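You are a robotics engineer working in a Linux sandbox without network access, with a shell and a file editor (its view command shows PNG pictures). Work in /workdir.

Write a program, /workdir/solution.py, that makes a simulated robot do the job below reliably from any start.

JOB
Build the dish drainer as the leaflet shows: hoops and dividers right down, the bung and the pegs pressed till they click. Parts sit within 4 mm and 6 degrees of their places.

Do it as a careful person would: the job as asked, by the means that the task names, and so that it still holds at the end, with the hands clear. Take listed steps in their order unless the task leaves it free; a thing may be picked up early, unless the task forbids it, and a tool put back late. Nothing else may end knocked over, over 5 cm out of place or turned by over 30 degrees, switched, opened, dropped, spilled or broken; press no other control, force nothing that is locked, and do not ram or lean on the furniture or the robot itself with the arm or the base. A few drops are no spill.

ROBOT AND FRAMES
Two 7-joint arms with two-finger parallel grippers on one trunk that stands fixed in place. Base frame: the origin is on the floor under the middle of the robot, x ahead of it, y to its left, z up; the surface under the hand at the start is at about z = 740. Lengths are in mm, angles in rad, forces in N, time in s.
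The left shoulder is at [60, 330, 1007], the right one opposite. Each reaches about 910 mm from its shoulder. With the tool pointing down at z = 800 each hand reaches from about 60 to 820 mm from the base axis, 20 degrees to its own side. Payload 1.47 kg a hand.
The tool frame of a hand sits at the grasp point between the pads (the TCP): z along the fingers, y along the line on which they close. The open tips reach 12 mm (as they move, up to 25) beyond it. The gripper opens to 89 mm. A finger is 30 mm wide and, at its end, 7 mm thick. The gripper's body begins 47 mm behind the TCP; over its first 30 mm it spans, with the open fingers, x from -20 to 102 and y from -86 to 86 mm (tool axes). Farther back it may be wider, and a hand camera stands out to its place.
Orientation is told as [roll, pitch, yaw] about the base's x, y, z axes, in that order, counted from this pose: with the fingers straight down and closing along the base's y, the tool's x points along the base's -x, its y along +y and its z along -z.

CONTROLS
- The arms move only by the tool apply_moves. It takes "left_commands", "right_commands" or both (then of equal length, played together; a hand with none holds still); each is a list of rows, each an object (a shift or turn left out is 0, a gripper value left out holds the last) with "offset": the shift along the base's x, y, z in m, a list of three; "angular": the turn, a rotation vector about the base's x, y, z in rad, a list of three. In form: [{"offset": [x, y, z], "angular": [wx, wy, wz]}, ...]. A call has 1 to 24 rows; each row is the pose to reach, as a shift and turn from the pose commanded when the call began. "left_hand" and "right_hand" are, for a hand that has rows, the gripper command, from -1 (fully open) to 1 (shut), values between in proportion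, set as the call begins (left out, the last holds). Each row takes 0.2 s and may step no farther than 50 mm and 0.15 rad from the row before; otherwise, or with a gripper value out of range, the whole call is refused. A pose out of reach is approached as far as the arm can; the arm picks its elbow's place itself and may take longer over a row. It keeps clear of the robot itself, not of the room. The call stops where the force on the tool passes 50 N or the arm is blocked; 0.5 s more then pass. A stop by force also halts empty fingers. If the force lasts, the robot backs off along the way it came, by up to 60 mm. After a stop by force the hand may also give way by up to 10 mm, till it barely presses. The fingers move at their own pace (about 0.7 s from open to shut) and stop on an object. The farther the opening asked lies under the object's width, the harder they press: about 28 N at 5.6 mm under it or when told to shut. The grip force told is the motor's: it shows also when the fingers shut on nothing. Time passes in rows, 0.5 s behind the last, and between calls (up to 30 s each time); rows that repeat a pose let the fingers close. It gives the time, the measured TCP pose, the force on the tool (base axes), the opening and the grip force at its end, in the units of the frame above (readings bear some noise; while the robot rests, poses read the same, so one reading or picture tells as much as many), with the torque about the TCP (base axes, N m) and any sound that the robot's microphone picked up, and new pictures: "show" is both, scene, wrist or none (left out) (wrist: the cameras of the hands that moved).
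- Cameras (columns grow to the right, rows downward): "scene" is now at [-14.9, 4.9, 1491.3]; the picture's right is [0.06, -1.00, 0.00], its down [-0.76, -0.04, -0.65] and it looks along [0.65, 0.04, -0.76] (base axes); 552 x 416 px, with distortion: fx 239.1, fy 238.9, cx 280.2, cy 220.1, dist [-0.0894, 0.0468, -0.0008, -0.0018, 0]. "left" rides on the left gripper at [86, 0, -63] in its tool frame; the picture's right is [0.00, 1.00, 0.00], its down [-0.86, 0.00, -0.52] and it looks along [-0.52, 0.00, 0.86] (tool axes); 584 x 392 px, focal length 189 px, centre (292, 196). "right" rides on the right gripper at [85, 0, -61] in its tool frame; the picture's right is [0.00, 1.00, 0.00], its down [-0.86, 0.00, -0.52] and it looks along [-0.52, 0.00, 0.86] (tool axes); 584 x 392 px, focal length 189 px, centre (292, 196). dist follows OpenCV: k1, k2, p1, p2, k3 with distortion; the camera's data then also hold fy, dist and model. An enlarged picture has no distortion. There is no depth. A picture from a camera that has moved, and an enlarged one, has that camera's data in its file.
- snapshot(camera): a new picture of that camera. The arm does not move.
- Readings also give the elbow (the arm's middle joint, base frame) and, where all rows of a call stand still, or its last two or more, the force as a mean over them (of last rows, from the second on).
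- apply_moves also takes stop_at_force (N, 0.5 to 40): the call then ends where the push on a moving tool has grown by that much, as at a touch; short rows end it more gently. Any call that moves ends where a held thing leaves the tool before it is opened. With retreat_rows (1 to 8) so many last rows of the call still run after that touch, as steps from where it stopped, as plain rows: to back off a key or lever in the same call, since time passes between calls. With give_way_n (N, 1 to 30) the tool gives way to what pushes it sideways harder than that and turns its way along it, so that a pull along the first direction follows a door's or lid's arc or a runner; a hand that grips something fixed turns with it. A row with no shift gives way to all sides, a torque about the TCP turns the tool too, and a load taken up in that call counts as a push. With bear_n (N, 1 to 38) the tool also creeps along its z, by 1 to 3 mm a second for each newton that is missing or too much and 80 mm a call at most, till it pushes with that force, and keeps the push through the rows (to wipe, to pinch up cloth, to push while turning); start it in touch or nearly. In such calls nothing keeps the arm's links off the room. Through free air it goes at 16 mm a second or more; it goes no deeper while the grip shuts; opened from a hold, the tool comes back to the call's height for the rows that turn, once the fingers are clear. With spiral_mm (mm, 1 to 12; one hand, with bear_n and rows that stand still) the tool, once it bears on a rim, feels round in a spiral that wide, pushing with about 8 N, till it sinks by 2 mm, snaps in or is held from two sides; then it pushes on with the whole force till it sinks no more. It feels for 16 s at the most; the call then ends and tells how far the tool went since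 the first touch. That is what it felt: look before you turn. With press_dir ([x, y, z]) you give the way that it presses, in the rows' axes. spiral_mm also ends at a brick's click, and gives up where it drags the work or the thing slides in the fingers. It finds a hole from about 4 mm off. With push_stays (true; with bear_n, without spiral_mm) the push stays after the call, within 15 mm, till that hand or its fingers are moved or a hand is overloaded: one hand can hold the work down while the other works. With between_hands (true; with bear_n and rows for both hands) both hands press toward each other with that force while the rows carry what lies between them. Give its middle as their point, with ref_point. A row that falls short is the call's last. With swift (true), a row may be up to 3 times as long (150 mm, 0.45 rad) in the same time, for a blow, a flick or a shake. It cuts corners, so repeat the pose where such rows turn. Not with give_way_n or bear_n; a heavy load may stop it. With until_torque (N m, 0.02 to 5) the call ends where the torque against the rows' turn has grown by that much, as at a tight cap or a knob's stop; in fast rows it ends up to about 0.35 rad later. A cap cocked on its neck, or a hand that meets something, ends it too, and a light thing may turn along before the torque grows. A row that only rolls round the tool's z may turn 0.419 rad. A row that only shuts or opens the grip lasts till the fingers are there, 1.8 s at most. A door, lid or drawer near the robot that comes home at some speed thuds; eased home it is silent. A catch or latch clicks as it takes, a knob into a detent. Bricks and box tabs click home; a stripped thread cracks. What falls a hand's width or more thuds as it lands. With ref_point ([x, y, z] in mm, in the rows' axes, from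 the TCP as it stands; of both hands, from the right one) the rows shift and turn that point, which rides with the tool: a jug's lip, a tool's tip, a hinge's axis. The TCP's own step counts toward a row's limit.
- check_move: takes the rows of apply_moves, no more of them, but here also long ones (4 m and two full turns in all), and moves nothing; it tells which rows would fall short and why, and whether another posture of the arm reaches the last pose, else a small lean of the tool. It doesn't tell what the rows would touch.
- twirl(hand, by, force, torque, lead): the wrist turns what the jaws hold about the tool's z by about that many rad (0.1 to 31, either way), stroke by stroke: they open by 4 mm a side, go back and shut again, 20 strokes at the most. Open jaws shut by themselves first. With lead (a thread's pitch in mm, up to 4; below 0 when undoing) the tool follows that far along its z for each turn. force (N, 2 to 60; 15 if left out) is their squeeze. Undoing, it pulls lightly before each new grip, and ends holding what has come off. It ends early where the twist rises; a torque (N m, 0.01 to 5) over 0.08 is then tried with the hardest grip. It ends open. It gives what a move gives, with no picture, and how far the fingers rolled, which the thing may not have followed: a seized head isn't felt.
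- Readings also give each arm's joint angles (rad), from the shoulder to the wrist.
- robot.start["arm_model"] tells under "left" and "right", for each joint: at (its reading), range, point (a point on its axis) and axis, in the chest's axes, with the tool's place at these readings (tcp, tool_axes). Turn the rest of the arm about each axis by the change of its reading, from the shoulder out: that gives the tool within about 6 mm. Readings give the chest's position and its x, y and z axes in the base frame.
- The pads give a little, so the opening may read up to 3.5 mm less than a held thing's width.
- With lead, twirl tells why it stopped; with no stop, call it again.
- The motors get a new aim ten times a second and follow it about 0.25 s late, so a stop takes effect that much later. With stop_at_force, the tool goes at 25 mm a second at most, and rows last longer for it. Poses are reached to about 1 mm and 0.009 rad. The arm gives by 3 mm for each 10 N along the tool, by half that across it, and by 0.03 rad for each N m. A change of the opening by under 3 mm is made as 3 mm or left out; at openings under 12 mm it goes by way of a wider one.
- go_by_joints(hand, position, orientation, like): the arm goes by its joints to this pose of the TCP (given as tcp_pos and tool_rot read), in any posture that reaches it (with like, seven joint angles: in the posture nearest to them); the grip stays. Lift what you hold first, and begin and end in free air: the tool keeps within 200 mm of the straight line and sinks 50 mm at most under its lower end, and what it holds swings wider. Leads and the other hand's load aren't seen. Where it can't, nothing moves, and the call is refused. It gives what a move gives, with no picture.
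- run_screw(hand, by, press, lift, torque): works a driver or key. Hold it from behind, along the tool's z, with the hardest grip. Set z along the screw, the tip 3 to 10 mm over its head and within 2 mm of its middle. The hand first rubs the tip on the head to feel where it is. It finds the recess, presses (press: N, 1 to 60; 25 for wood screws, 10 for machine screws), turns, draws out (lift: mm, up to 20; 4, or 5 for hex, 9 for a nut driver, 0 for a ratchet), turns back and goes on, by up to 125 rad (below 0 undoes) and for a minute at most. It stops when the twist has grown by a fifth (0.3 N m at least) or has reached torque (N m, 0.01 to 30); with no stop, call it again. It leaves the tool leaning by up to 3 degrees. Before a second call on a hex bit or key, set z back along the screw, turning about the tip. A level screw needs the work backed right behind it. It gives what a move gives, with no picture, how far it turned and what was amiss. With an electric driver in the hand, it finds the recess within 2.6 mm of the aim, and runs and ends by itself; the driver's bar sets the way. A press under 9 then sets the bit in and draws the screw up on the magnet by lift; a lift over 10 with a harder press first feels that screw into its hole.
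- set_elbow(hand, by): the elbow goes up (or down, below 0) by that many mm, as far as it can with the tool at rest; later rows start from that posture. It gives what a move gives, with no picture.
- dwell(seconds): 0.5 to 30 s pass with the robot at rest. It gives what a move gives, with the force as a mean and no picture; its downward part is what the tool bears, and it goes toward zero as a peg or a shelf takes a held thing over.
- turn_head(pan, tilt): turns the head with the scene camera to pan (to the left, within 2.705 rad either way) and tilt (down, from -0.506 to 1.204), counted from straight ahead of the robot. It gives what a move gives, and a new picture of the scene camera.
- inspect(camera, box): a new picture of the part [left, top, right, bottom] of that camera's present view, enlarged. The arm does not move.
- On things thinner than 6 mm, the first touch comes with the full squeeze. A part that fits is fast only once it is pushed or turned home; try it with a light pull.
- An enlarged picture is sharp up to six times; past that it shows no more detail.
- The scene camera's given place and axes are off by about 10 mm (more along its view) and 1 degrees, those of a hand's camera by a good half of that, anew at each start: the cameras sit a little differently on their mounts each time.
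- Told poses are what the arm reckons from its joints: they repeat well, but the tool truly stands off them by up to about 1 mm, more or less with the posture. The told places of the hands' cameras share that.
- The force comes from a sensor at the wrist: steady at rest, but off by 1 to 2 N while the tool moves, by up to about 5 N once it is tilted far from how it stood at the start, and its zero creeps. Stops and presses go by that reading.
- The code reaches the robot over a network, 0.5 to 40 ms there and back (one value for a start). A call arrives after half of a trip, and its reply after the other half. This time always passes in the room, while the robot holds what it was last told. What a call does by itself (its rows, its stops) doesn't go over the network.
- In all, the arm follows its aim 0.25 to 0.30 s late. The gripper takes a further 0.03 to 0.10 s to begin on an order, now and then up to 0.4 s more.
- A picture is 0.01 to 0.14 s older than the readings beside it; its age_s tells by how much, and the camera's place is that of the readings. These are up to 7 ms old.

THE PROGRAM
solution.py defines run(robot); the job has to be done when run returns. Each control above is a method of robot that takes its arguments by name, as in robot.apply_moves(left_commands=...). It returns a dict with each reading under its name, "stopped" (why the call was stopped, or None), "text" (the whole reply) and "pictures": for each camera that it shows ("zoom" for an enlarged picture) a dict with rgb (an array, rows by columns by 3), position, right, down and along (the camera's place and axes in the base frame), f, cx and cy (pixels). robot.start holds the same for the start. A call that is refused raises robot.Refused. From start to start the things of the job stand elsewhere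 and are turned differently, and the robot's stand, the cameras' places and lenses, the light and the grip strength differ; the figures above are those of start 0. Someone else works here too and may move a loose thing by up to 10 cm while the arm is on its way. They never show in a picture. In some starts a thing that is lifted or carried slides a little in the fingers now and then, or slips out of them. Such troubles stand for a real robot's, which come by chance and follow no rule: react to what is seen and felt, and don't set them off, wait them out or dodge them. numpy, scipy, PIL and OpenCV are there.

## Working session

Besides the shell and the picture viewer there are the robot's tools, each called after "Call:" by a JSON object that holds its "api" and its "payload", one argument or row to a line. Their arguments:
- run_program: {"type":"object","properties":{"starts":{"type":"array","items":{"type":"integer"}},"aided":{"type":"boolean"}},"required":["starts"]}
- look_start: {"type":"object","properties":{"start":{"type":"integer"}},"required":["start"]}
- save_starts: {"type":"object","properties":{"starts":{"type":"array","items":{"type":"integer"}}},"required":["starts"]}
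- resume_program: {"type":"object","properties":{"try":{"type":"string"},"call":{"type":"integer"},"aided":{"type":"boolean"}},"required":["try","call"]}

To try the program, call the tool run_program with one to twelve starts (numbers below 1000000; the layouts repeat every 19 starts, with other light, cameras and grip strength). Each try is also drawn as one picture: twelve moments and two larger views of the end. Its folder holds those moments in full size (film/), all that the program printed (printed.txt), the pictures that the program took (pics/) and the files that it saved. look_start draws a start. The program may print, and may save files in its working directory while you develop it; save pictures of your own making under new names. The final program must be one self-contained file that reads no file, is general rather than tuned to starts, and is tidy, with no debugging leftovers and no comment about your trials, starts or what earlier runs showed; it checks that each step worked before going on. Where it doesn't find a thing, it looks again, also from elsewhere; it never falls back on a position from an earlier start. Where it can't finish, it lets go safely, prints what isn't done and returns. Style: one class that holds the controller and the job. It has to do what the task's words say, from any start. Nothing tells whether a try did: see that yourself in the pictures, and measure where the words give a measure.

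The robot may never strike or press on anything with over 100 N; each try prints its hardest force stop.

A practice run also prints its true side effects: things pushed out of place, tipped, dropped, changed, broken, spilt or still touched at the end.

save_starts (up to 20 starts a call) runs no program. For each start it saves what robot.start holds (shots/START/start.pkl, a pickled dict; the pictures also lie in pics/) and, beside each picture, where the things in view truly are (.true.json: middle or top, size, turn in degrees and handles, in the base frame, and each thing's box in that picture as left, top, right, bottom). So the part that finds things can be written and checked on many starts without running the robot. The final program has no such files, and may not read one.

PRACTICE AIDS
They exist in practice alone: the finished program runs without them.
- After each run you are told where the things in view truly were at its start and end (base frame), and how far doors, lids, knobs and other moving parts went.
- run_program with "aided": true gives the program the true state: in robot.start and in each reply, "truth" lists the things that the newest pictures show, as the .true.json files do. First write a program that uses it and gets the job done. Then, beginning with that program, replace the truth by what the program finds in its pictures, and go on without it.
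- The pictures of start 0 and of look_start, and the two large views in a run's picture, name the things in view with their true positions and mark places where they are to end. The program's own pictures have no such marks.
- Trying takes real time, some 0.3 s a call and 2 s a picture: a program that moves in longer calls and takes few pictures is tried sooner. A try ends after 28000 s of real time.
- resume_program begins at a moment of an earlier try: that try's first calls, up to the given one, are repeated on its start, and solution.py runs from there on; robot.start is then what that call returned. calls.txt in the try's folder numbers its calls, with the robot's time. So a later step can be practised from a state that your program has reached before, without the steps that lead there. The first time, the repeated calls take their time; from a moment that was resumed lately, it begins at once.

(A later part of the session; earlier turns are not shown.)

View /workdir/runs/042_start116/film.png

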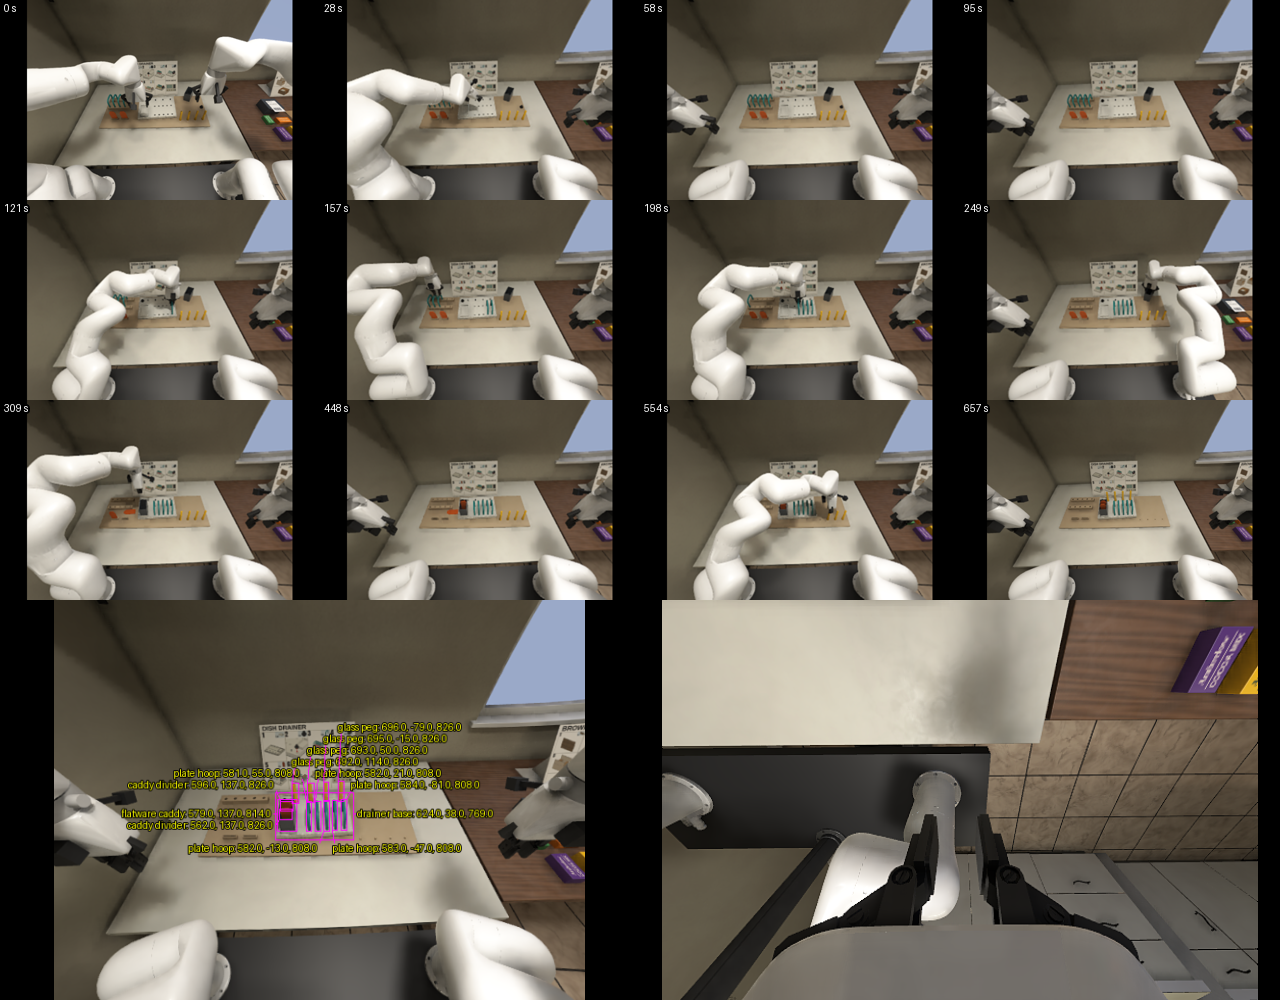

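View /workdir/runs/042_start108/film.png

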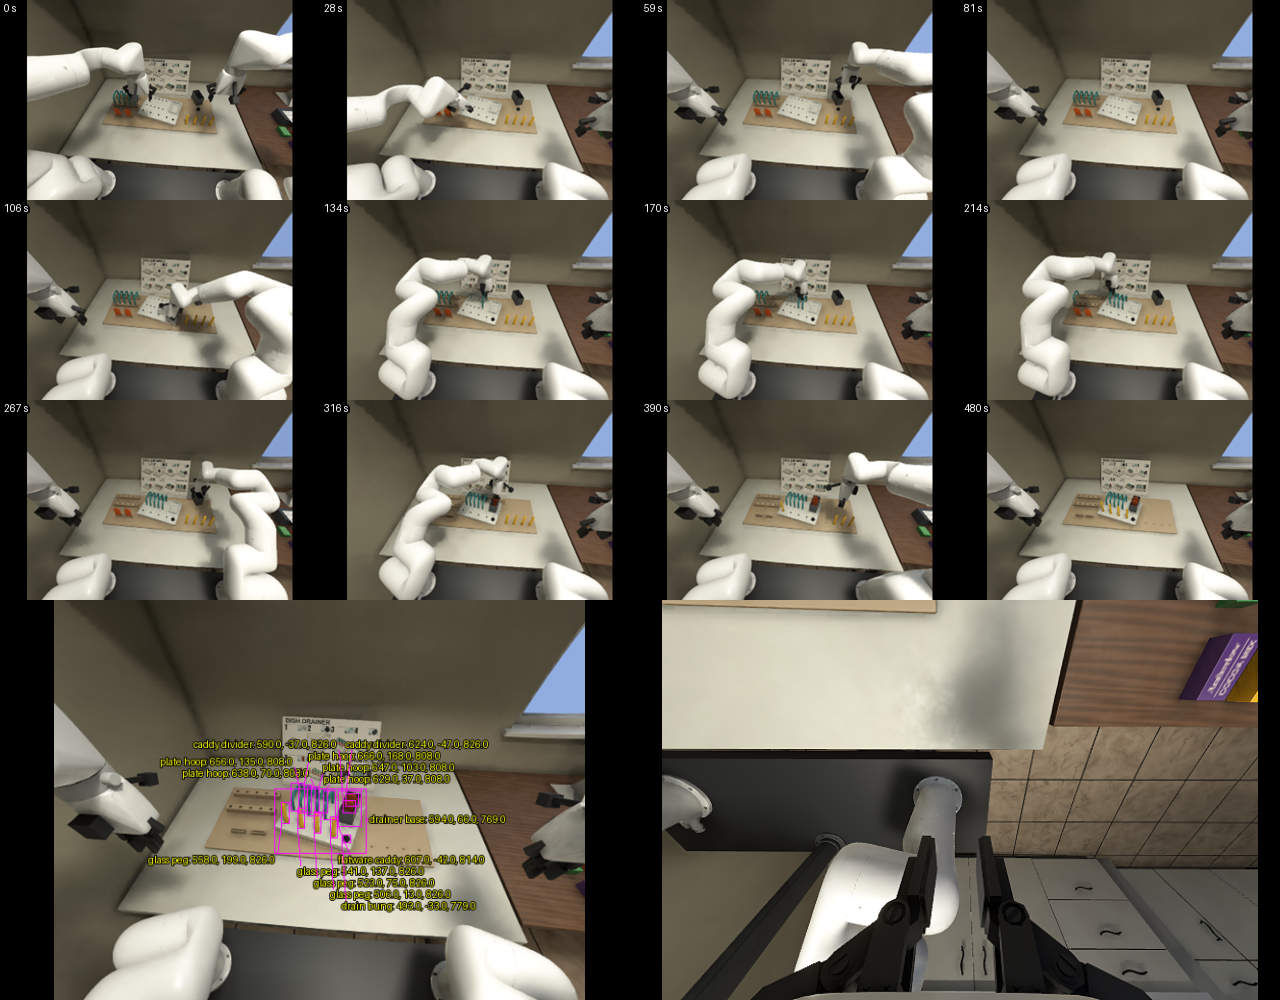

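Call:
{"api": "run_program", "payload": {
  "starts": [112,113,114,115,117,119,120]
}}

```text
start 112: the program ran to its end; ended at 452 s after 349 calls; force stops 0; side effects: none; picture: runs/043_start112/film.png
truly, at the start (base frame, mm): drainer base middle [596.0, 172.0, 769.0], turned -90.0 degrees; plate hoop middle [678.0, 376.0, 802.0], turned -90.0 degrees; plate hoop middle [678.0, 419.0, 802.0], turned -90.0 degrees; plate hoop middle [678.0, 462.0, 802.0], turned -90.0 degrees; plate hoop middle [678.0, 505.0, 802.0], turned -90.0 degrees; plate hoop middle [679.0, 548.0, 802.0], turned -90.0 degrees; flatware caddy middle [675.0, -276.0, 788.0], turned -151.0 degrees; caddy divider middle [523.0, 402.0, 800.0], turned -90.0 degrees; caddy divider middle [523.0, 482.0, 800.0], turned -90.0 degrees; glass peg middle [505.0, -28.0, 803.0], turned -90.0 degrees; glass peg middle [505.0, -86.0, 803.0], turned -90.0 degrees; glass peg middle [504.0, -144.0, 803.0], turned -90.0 degrees; glass peg middle [504.0, -202.0, 803.0], turned -90.0 degrees; drain bung middle [602.0, -154.0, 767.0], turned -122.0 degrees; beige kit board middle [606.0, 172.0, 758.0], turned -90.0 degrees
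truly, at the end (base frame, mm): drainer base middle [596.0, 172.0, 769.0], turned -90.0 degrees; plate hoop middle [638.0, 154.0, 808.0], turned -90.0 degrees; plate hoop middle [638.0, 188.0, 808.0], turned -90.0 degrees; plate hoop middle [638.0, 222.0, 808.0], turned -90.0 degrees; plate hoop middle [638.0, 256.0, 808.0], turned -91.0 degrees; plate hoop middle [639.0, 290.0, 808.0], turned -90.0 degrees; flatware caddy middle [638.0, 71.0, 814.0], turned -90.0 degrees; caddy divider middle [655.0, 71.0, 826.0], turned -90.0 degrees; caddy divider middle [620.0, 72.0, 826.0], turned -90.0 degrees; glass peg middle [527.0, 290.0, 826.0], turned -64.0 degrees; glass peg middle [527.0, 226.0, 826.0], turned -72.0 degrees; glass peg middle [526.0, 162.0, 826.0], turned -80.0 degrees; glass peg middle [526.0, 98.0, 826.0], turned -63.0 degrees; drain bung middle [526.0, 50.0, 779.0], turned -103.0 degrees
The drainer is built.

start 113: the program ran to its end; ended at 595 s after 421 calls; force stops 0; side effects: none; picture: runs/043_start113/film.png
truly, at the start (base frame, mm): drainer base middle [576.0, 15.0, 769.0], turned 171.0 degrees; plate hoop middle [682.0, 260.0, 802.0], turned -90.0 degrees; plate hoop middle [682.0, 303.0, 802.0], turned -90.0 degrees; plate hoop middle [682.0, 346.0, 802.0], turned -90.0 degrees; plate hoop middle [682.0, 389.0, 802.0], turned -90.0 degrees; plate hoop middle [682.0, 432.0, 802.0], turned -90.0 degrees; flatware caddy middle [586.0, -283.0, 792.0], turned -17.0 degrees; caddy divider middle [527.0, 284.0, 800.0], turned -90.0 degrees; caddy divider middle [527.0, 364.0, 800.0], turned -90.0 degrees; glass peg middle [513.0, -146.0, 803.0], turned -90.0 degrees; glass peg middle [513.0, -204.0, 803.0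], turned -90.0 degrees; glass peg middle [513.0, -262.0, 803.0], turned -90.0 degrees; glass peg middle [513.0, -320.0, 803.0], turned -90.0 degrees; drain bung middle [663.0, -285.0, 767.0], turned -90.0 degrees; beige kit board middle [612.0, 55.0, 758.0], turned -90.0 degrees
truly, at the end (base frame, mm): drainer base middle [576.0, 14.0, 770.0], turned 171.0 degrees; plate hoop middle [686.0, -46.0, 808.0], turned 171.0 degrees; plate hoop middle [653.0, -40.0, 808.0], turned 171.0 degrees; plate hoop middle [619.0, -34.0, 808.0], turned 171.0 degrees; plate hoop middle [586.0, -29.0, 808.0], turned 171.0 degrees; plate hoop middle [552.0, -24.0, 808.0], turned 171.0 degrees; flatware caddy middle [470.0, -12.0, 814.0], turned -9.0 degrees; caddy divider middle [467.0, -29.0, 826.0], turned 171.0 degrees; caddy divider middle [472.0, 6.0, 826.0], turned 171.0 degrees; glass peg middle [703.0, 65.0, 826.0], turned -68.0 degrees; glass peg middle [640.0, 75.0, 826.0], turned -51.0 degrees; glass peg middle [576.0, 84.0, 826.0], turned -38.0 degrees; glass peg middle [513.0, 94.0, 826.0], turned -53.0 degrees; drain bung middle [466.0, 102.0, 779.0], turned -85.0 degrees
Setback: the divider doesn't go into its place.
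The drainer is built.

start 114: the program ran to its end; ended at 557 s after 386 calls; force stops 0; side effects: none; picture: runs/043_start114/film.png
truly, at the start (base frame, mm): drainer base middle [588.0, 59.0, 769.0], turned -170.0 degrees; plate hoop middle [680.0, 308.0, 802.0], turned -90.0 degrees; plate hoop middle [679.0, 351.0, 802.0], turned -90.0 degrees; plate hoop middle [679.0, 394.0, 802.0], turned -90.0 degrees; plate hoop middle [679.0, 437.0, 802.0], turned -90.0 degrees; plate hoop middle [679.0, 480.0, 802.0], turned -90.0 degrees; flatware caddy middle [592.0, -234.0, 792.0], turned 26.0 degrees; caddy divider middle [525.0, 332.0, 800.0], turned -90.0 degrees; caddy divider middle [524.0, 412.0, 800.0], turned -90.0 degrees; glass peg middle [511.0, -98.0, 803.0], turned -90.0 degrees; glass peg middle [511.0, -156.0, 803.0], turned -90.0 degrees; glass peg middle [512.0, -214.0, 803.0], turned -90.0 degrees; glass peg middle [512.0, -272.0, 803.0], turned -90.0 degrees; drain bung middle [704.0, -247.0, 767.0], turned 45.0 degrees
truly, at the end (base frame, mm): drainer base middle [588.0, 59.0, 769.0], turned -170.0 degrees; plate hoop middle [711.0, 39.0, 808.0], turned -170.0 degrees; plate hoop middle [678.0, 33.0, 808.0], turned -170.0 degrees; plate hoop middle [644.0, 27.0, 808.0], turned -170.0 degrees; plate hoop middle [611.0, 21.0, 808.0], turned -170.0 degrees; plate hoop middle [577.0, 15.0, 808.0], turned -170.0 degrees; flatware caddy middle [496.0, -1.0, 814.0], turned 10.0 degrees; caddy divider middle [498.0, -18.0, 826.0], turned -169.0 degrees; caddy divider middle [492.0, 17.0, 826.0], turned -170.0 degrees; glass peg middle [691.0, 149.0, 826.0], turned -61.0 degrees; glass peg middle [628.0, 138.0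, 826.0], turned -9.0 degrees; glass peg middle [565.0, 126.0, 826.0], turned -5.0 degrees; glass peg middle [500.0, 114.0, 826.0], turned -51.0 degrees; drain bung middle [455.0, 107.0, 779.0], turned 75.0 degrees
Setback: the caddy slipped.
The drainer is built.

start 115: the program ran to its end; ended at 524 s after 372 calls; force stops 0; side effects: none; picture: runs/043_start115/film.png
truly, at the start (base frame, mm): drainer base middle [679.0, 78.0, 769.0], turned -89.0 degrees; plate hoop middle [757.0, 284.0, 802.0], turned -89.0 degrees; plate hoop middle [756.0, 327.0, 802.0], turned -89.0 degrees; plate hoop middle [756.0, 370.0, 802.0], turned -89.0 degrees; plate hoop middle [755.0, 413.0, 802.0], turned -89.0 degrees; plate hoop middle [755.0, 456.0, 802.0], turned -89.0 degrees; flatware caddy middle [829.0, -231.0, 792.0], turned 49.0 degrees; caddy divider middle [601.0, 307.0, 800.0], turned -89.0 degrees; caddy divider middle [601.0, 387.0, 800.0], turned -89.0 degrees; glass peg middle [591.0, -123.0, 803.0], turned -89.0 degrees; glass peg middle [591.0, -181.0, 803.0], turned -89.0 degrees; glass peg middle [592.0, -239.0, 803.0], turned -89.0 degrees; glass peg middle [593.0, -297.0, 803.0], turned -89.0 degrees; drain bung middle [695.0, -236.0, 767.0], turned 96.0 degrees; beige kit board middle [689.0, 78.0, 758.0], turned -89.0 degrees
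truly, at the end (base frame, mm): drainer base middle [679.0, 78.0, 769.0], turned -89.0 degrees; plate hoop middle [721.0, 60.0, 808.0], turned -89.0 degrees; plate hoop middle [721.0, 94.0, 808.0], turned -89.0 degrees; plate hoop middle [720.0, 129.0, 808.0], turned -90.0 degrees; plate hoop middle [720.0, 162.0, 808.0], turned -90.0 degrees; plate hoop middle [719.0, 196.0, 808.0], turned -90.0 degrees; flatware caddy middle [723.0, -22.0, 814.0], turned 90.0 degrees; caddy divider middle [740.0, -21.0, 826.0], turned -90.0 degrees; caddy divider middle [705.0, -22.0, 826.0], turned -90.0 degrees; glass peg middle [608.0, 195.0, 826.0], turned -59.0 degrees; glass peg middle [608.0, 131.0, 826.0], turned -138.0 degrees; glass peg middle [609.0, 67.0, 826.0], turned -76.0 degrees; glass peg middle [610.0, 3.0, 826.0], turned -57.0 degrees; drain bung middle [610.0, -45.0, 779.0], turned 126.0 degrees
The drainer is built.

start 117: the program ran to its end; ended at 465 s after 358 calls; force stops 0; side effects: none; picture: runs/043_start117/film.png
truly, at the start (base frame, mm): drainer base middle [571.0, 39.0, 769.0], turned -86.0 degrees; plate hoop middle [637.0, 249.0, 802.0], turned -86.0 degrees; plate hoop middle [634.0, 292.0, 802.0], turned -86.0 degrees; plate hoop middle [631.0, 335.0, 802.0], turned -86.0 degrees; plate hoop middle [628.0, 378.0, 802.0], turned -86.0 degrees; plate hoop middle [625.0, 421.0, 802.0], turned -86.0 degrees; flatware caddy middle [749.0, -248.0, 792.0], turned 14.0 degrees; caddy divider middle [481.0, 264.0, 800.0], turned -86.0 degrees; caddy divider middle [475.0, 343.0, 800.0], turned -86.0 degrees; glass peg middle [495.0, -166.0, 803.0], turned -86.0 degrees; glass peg middle [499.0, -224.0, 803.0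], turned -86.0 degrees; glass peg middle [503.0, -282.0, 803.0], turned -86.0 degrees; glass peg middle [507.0, -340.0, 803.0], turned -86.0 degrees; drain bung middle [668.0, -356.0, 767.0], turned 169.0 degrees; beige kit board middle [581.0, 40.0, 758.0], turned -86.0 degrees
truly, at the end (base frame, mm): drainer base middle [571.0, 39.0, 769.0], turned -86.0 degrees; plate hoop middle [614.0, 25.0, 808.0], turned -86.0 degrees; plate hoop middle [611.0, 58.0, 808.0], turned -86.0 degrees; plate hoop middle [609.0, 92.0, 808.0], turned -86.0 degrees; plate hoop middle [607.0, 126.0, 808.0], turned -86.0 degrees; plate hoop middle [604.0, 160.0, 808.0], turned -86.0 degrees; flatware caddy middle [619.0, -58.0, 814.0], turned 94.0 degrees; caddy divider middle [637.0, -57.0, 826.0], turned -86.0 degrees; caddy divider middle [601.0, -59.0, 826.0], turned -86.0 degrees; glass peg middle [493.0, 152.0, 826.0], turned -66.0 degrees; glass peg middle [498.0, 89.0, 826.0], turned -66.0 degrees; glass peg middle [502.0, 25.0, 826.0], turned -68.0 degrees; glass peg middle [505.0, -39.0, 826.0], turned -56.0 degrees; drain bung middle [509.0, -87.0, 779.0], turned 165.0 degrees
The drainer is built.

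start 119: the program ran to its end; ended at 519 s after 381 calls; force stops 0; side effects: none; picture: runs/043_start119/film.png
truly, at the start (base frame, mm): drainer base middle [628.0, 53.0, 769.0], turned 81.0 degrees; plate hoop middle [659.0, 248.0, 802.0], turned -90.0 degrees; plate hoop middle [659.0, 291.0, 802.0], turned -90.0 degrees; plate hoop middle [659.0, 334.0, 802.0], turned -90.0 degrees; plate hoop middle [659.0, 377.0, 802.0], turned -90.0 degrees; plate hoop middle [659.0, 420.0, 802.0], turned -90.0 degrees; flatware caddy middle [696.0, -190.0, 792.0], turned -63.0 degrees; caddy divider middle [504.0, 273.0, 800.0], turned -90.0 degrees; caddy divider middle [504.0, 353.0, 800.0], turned -90.0 degrees; glass peg middle [487.0, -156.0, 803.0], turned -90.0 degrees; glass peg middle [487.0, -214.0, 803.0], turned -90.0 degrees; glass peg middle [487.0, -272.0, 803.0], turned -90.0 degrees; glass peg middle [487.0, -330.0, 803.0], turned -90.0 degrees; drain bung middle [594.0, -293.0, 767.0], turned -66.0 degrees
truly, at the end (base frame, mm): drainer base middle [628.0, 53.0, 769.0], turned 81.0 degrees; plate hoop middle [569.0, -57.0, 808.0], turned -99.0 degrees; plate hoop middle [574.0, -23.0, 808.0], turned -99.0 degrees; plate hoop middle [579.0, 11.0, 808.0], turned -99.0 degrees; plate hoop middle [584.0, 44.0, 808.0], turned -99.0 degrees; plate hoop middle [589.0, 78.0, 808.0], turned -99.0 degrees; flatware caddy middle [601.0, 158.0, 814.0], turned -99.0 degrees; caddy divider middle [617.0, 155.0, 826.0], turned -99.0 degrees; caddy divider middle [583.0, 161.0, 826.0], turned -99.0 degrees; glass peg middle [708.0, 116.0, 826.0], turned -55.0 degrees; glass peg middle [699.0, 53.0, 826.0], turned -67.0 degrees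; glass peg middle [689.0, -10.0, 826.0], turned -143.0 degrees; glass peg middle [679.0, -74.0, 826.0], turned -69.0 degrees
Setback: the hoop slipped.
The drainer is built.

start 120: the program ran to its end; ended at 510 s after 382 calls; force stops 0; side effects: none; picture: runs/043_start120/film.png
truly, at the start (base frame, mm): drainer base middle [650.0, 105.0, 769.0], turned -90.0 degrees; plate hoop middle [730.0, 310.0, 802.0], turned -90.0 degrees; plate hoop middle [730.0, 353.0, 802.0], turned -90.0 degrees; plate hoop middle [730.0, 396.0, 802.0], turned -90.0 degrees; plate hoop middle [730.0, 439.0, 802.0], turned -90.0 degrees; plate hoop middle [730.0, 482.0, 802.0], turned -90.0 degrees; flatware caddy middle [715.0, -338.0, 789.0], turned -28.0 degrees; caddy divider middle [575.0, 335.0, 800.0], turned -90.0 degrees; caddy divider middle [575.0, 415.0, 800.0], turned -90.0 degrees; glass peg middle [560.0, -95.0, 803.0], turned -90.0 degrees; glass peg middle [560.0, -153.0, 803.0], turned -90.0 degrees; glass peg middle [560.0, -211.0, 803.0], turned -90.0 degrees; glass peg middle [560.0, -269.0, 803.0], turned -90.0 degrees; drain bung middle [685.0, -212.0, 767.0], turned 50.0 degrees
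truly, at the end (base frame, mm): drainer base middle [650.0, 105.0, 769.0], turned -90.0 degrees; plate hoop middle [692.0, 87.0, 808.0], turned -90.0 degrees; plate hoop middle [691.0, 121.0, 808.0], turned -90.0 degrees; plate hoop middle [692.0, 155.0, 808.0], turned -90.0 degrees; plate hoop middle [691.0, 189.0, 808.0], turned -90.0 degrees; plate hoop middle [692.0, 223.0, 808.0], turned -90.0 degrees; flatware caddy middle [693.0, 5.0, 814.0], turned 90.0 degrees; caddy divider middle [710.0, 5.0, 826.0], turned -90.0 degrees; caddy divider middle [676.0, 5.0, 826.0], turned -90.0 degrees; glass peg middle [580.0, 223.0, 826.0], turned -62.0 degrees; glass peg middle [580.0, 159.0, 826.0], turned -71.0 degrees; glass peg middle [579.0, 95.0, 826.0], turned -77.0 degrees; glass peg middle [579.0, 31.0, 826.0], turned -63.0 degrees; drain bung middle [580.0, -17.0, 779.0], turned 73.0 degrees
Setback: the caddy doesn't sit in its place.
The drainer is built.
```

```bash
cd /workdir/runs/043_start119; ls pics/*.png | sed 's/pics\///; s/_zoom.png//' | tr '\n' ' '; echo; sed -n '30,62p' calls.txt | tr '\n' ';'; cat /workdir/dev/mont.py
```

```text
000_left.png 000_right.png 000_scene.png 004 005 006 010 012 015 017 024 027 029 032 035 036 037 038 043 044 050 054 055 074 075 083 084 090 093 094 103 104 108 109 114 117 118 128 129 133 134 139 142 143 151 152 155 156 165 166 167 172 174 176 180 183 188 189 195 197 198 208 209 212 213 219 221 222 231 232 238 239 245 248 249 258 259 266 267 272 274 275 283 284 287 288 293 296 297 305 306 309 310 316 318 319 332 333 336 337 342 344 345 358 359 365 366 372 374 375 387 388 392 393 398 400 401 418 419 422 423 424 
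30 53.4 s inspect;31 53.4 s inspect;32 56.6 s apply_moves;33 58.9 s go_by_joints;34 61.0 s apply_moves;35 61.0 s inspect;36 61.1 s inspect;37 62.3 s apply_moves;38 63.8 s apply_moves;39 65.0 s apply_moves;40 67.1 s apply_moves;41 67.1 s inspect;42 72.7 s apply_moves;43 73.7 s apply_moves;44 73.7 s inspect;45 73.7 s inspect;46 76.1 s apply_moves;47 77.7 s apply_moves;48 78.4 s apply_moves;49 79.8 s apply_moves;50 80.5 s apply_moves;51 81.2 s apply_moves;52 82.0 s apply_moves;53 82.7 s apply_moves;54 83.5 s apply_moves;55 84.2 s apply_moves;56 85.0 s apply_moves;57 85.7 s apply_moves;58 87.7 s apply_moves;59 89.4 s apply_moves;60 90.9 s apply_moves;61 90.9 s inspect;62 91.0 s inspect;import sys, cv2, numpy as np
out=sys.argv[1]; cols=int(sys.argv[2]); sc=float(sys.argv[3]); fs=sys.argv[4:]
ims=[]
for f in fs:
    rot=f.endswith(':r')
    if rot: f=f[:-2]
    im=cv2.imread(f)
    if rot: im=im[::-1,::-1].copy()
    im=cv2.resize(im,None,fx=sc,fy=sc,interpolation=cv2.INTER_CUBIC if sc>1 else cv2.INTER_AREA)
    cv2.putText(im,'/'.join(f.split('/')[-3::2]),(3,12),0,0.4,(0,0,255),1)
    ims.append(im)
h=max(i.shape[0] for i in ims); w=max(i.shape[1] for i in ims)
rows=(len(ims)+cols-1)//cols
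M=np.zeros((rows*h,cols*w,3),np.uint8)
for k,i in enumerate(ims):
    M[k//cols*h:k//cols*h+i.shape[0],k%cols*w:k%cols*w+i.shape[1]]=i
cv2.imwrite(out,M)
```

```bash
cd /workdir && cmp solution.py dev/final_v042.py && echo same && wc -l solution.py && ls runs/043_start119/pics | grep -v json | sed -n 1,200p | tr '\n' ' '
```

```text
same
1922 solution.py
000_left.png 000_right.png 000_scene.png 004_zoom.png 005_zoom.png 006_zoom.png 010_zoom.png 012_zoom.png 015_zoom.png 017_zoom.png 024_zoom.png 027_zoom.png 029_zoom.png 032_zoom.png 035_zoom.png 036_zoom.png 037_zoom.png 038_zoom.png 043_zoom.png 044_zoom.png 050_zoom.png 054_zoom.png 055_zoom.png 074_zoom.png 075_zoom.png 083_zoom.png 084_zoom.png 090_zoom.png 093_zoom.png 094_zoom.png 103_zoom.png 104_zoom.png 108_zoom.png 109_zoom.png 114_zoom.png 117_zoom.png 118_zoom.png 128_zoom.png 129_zoom.png 133_zoom.png 134_zoom.png 139_zoom.png 142_zoom.png 143_zoom.png 151_zoom.png 152_zoom.png 155_zoom.png 156_zoom.png 165_zoom.png 166_zoom.png 167_zoom.png 172_zoom.png 174_zoom.png 176_zoom.png 180_zoom.png 183_zoom.png 188_zoom.png 189_zoom.png 195_zoom.png 197_zoom.png 198_zoom.png 208_zoom.png 209_zoom.png 212_zoom.png 213_zoom.png 219_zoom.png 221_zoom.png 222_zoom.png 231_zoom.png 232_zoom.png 238_zoom.png 239_zoom.png 245_zoom.png 248_zoom.png 249_zoom.png 258_zoom.png 259_zoom.png 266_zoom.png 267_zoom.png 272_zoom.png 274_zoom.png 275_zoom.png 283_zoom.png 284_zoom.png 287_zoom.png 288_zoom.png 293_zoom.png 296_zoom.png 297_zoom.png 305_zoom.png 306_zoom.png 309_zoom.png 310_zoom.png 316_zoom.png 318_zoom.png 319_zoom.png 332_zoom.png 333_zoom.png 336_zoom.png 337_zoom.png 342_zoom.png 344_zoom.png 345_zoom.png 358_zoom.png 359_zoom.png 365_zoom.png 366_zoom.png 372_zoom.png 374_zoom.png 375_zoom.png 387_zoom.png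 388_zoom.png 392_zoom.png 393_zoom.png 398_zoom.png 400_zoom.png 401_zoom.png 418_zoom.png 419_zoom.png 422_zoom.png 423_zoom.png 424_zoom.png 
```

```bash
cd /workdir && cat runs/043_start119/printed.txt | head -60; python3 dev/mont.py /tmp/b119.png 2 1.0 runs/043_start119/pics/074_zoom.png runs/043_start119/pics/075_zoom.png && echo ok
```

```text
Setback: the hoop slipped.
The drainer is built.
ok
```

View /tmp/b119.png

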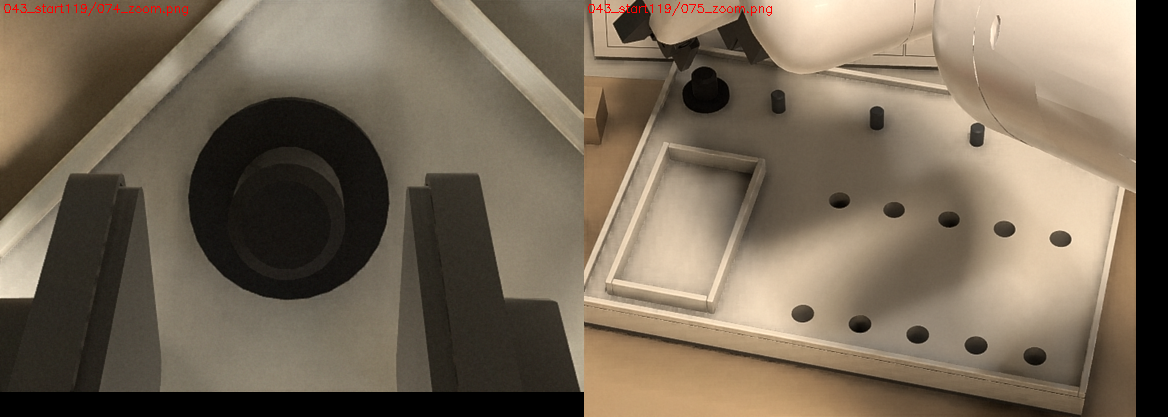

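```bash
cd /workdir && ls runs/043_start119 runs/043_start119/film; sed -n 55,80p runs/043_start119/calls.txt | cut -c1-260
```

```text
runs/043_start119:
calls.txt
film
film.png
pics
printed.txt
solution.py

runs/043_start119/film:
00_0s.png
01_28s.png
02_57s.png
03_83s.png
04_108s.png
05_141s.png
06_179s.png
07_227s.png
08_282s.png
09_351s.png
10_435s.png
11_519s.png
55 84.2 s apply_moves
56 85.0 s apply_moves
57 85.7 s apply_moves
58 87.7 s apply_moves
59 89.4 s apply_moves
60 90.9 s apply_moves
61 90.9 s inspect
62 91.0 s inspect
63 92.7 s apply_moves
64 95.7 s apply_moves
65 98.6 s go_by_joints
66 101.8 s go_by_joints
67 104.6 s apply_moves
68 104.6 s inspect
69 104.6 s inspect
70 105.8 s apply_moves
71 107.6 s apply_moves
72 108.7 s apply_moves
73 111.0 s apply_moves
74 111.1 s inspect
75 114.9 s apply_moves
76 114.9 s inspect
77 115.0 s inspect
78 117.2 s apply_moves
79 118.0 s apply_moves
80 119.5 s apply_moves
```

```bash
cd /workdir && P=runs/043_start119/pics; python3 dev/mont.py /tmp/b119b.png 3 0.9 $P/400_zoom.png $P/401_zoom.png $P/418_zoom.png $P/422_zoom.png $P/423_zoom.png $P/424_zoom.png && echo ok
```

```text
ok
```

View /tmp/b119b.png

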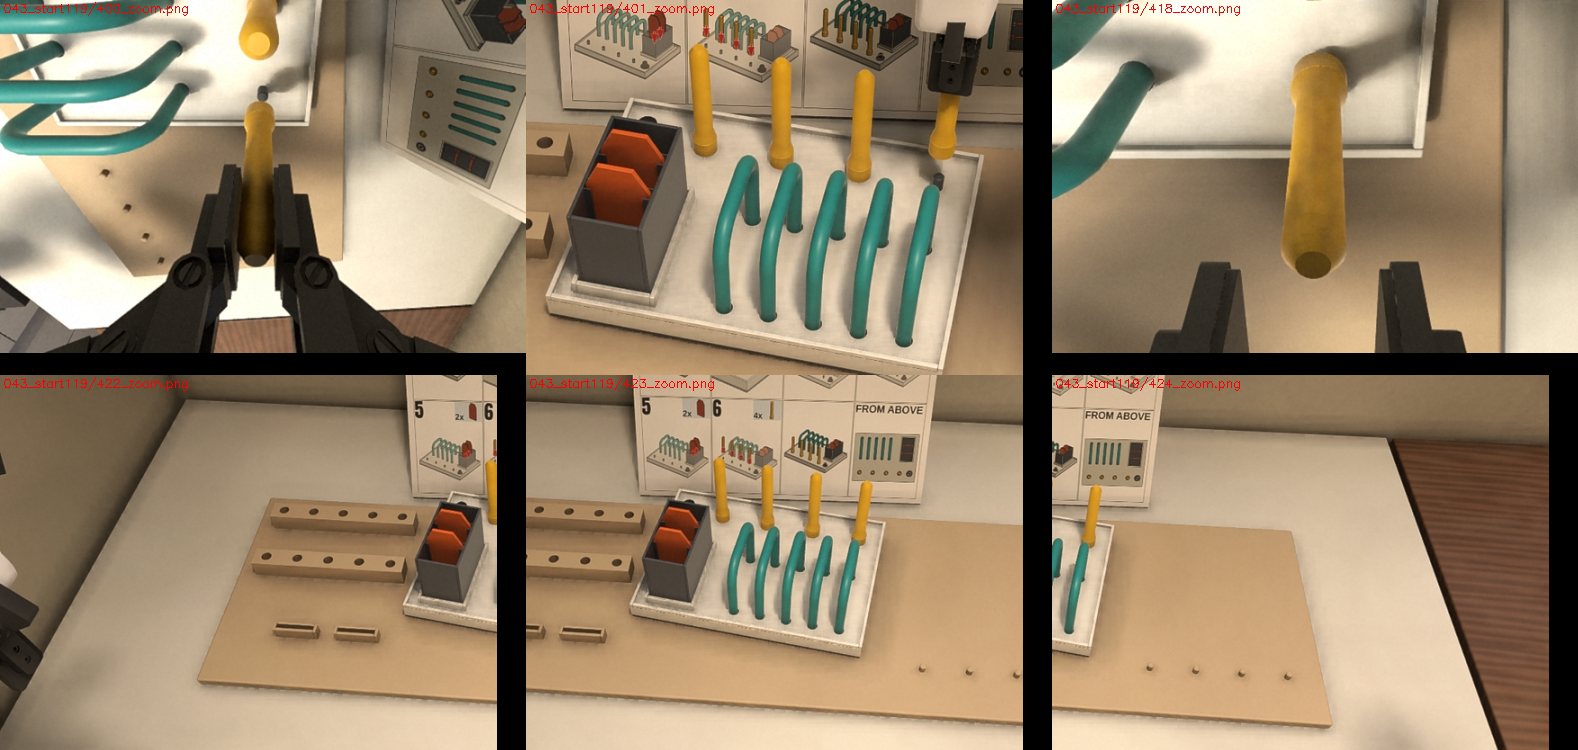

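View /workdir/runs/043_start119/film.png

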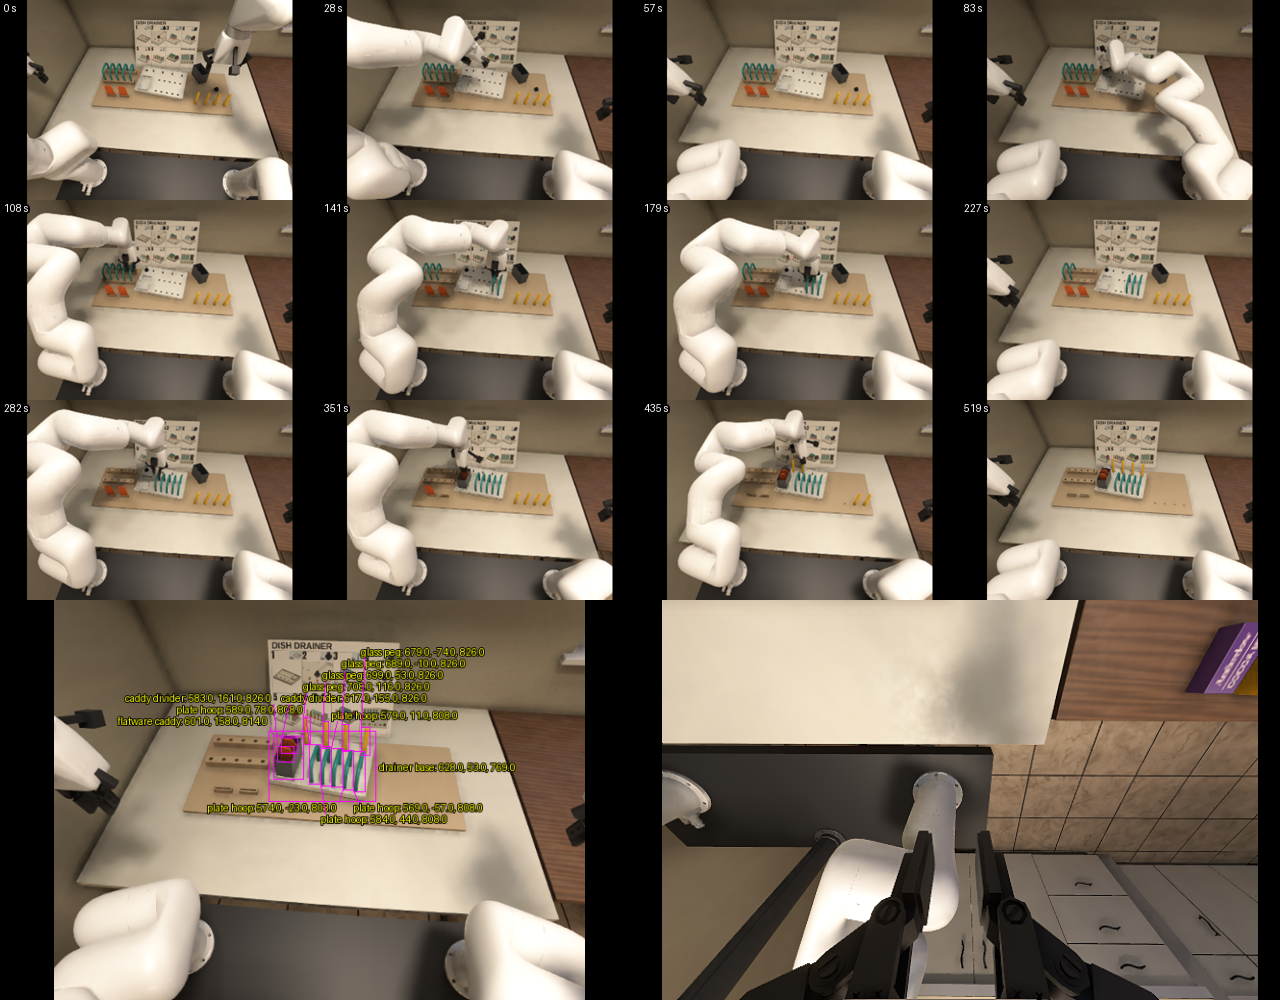

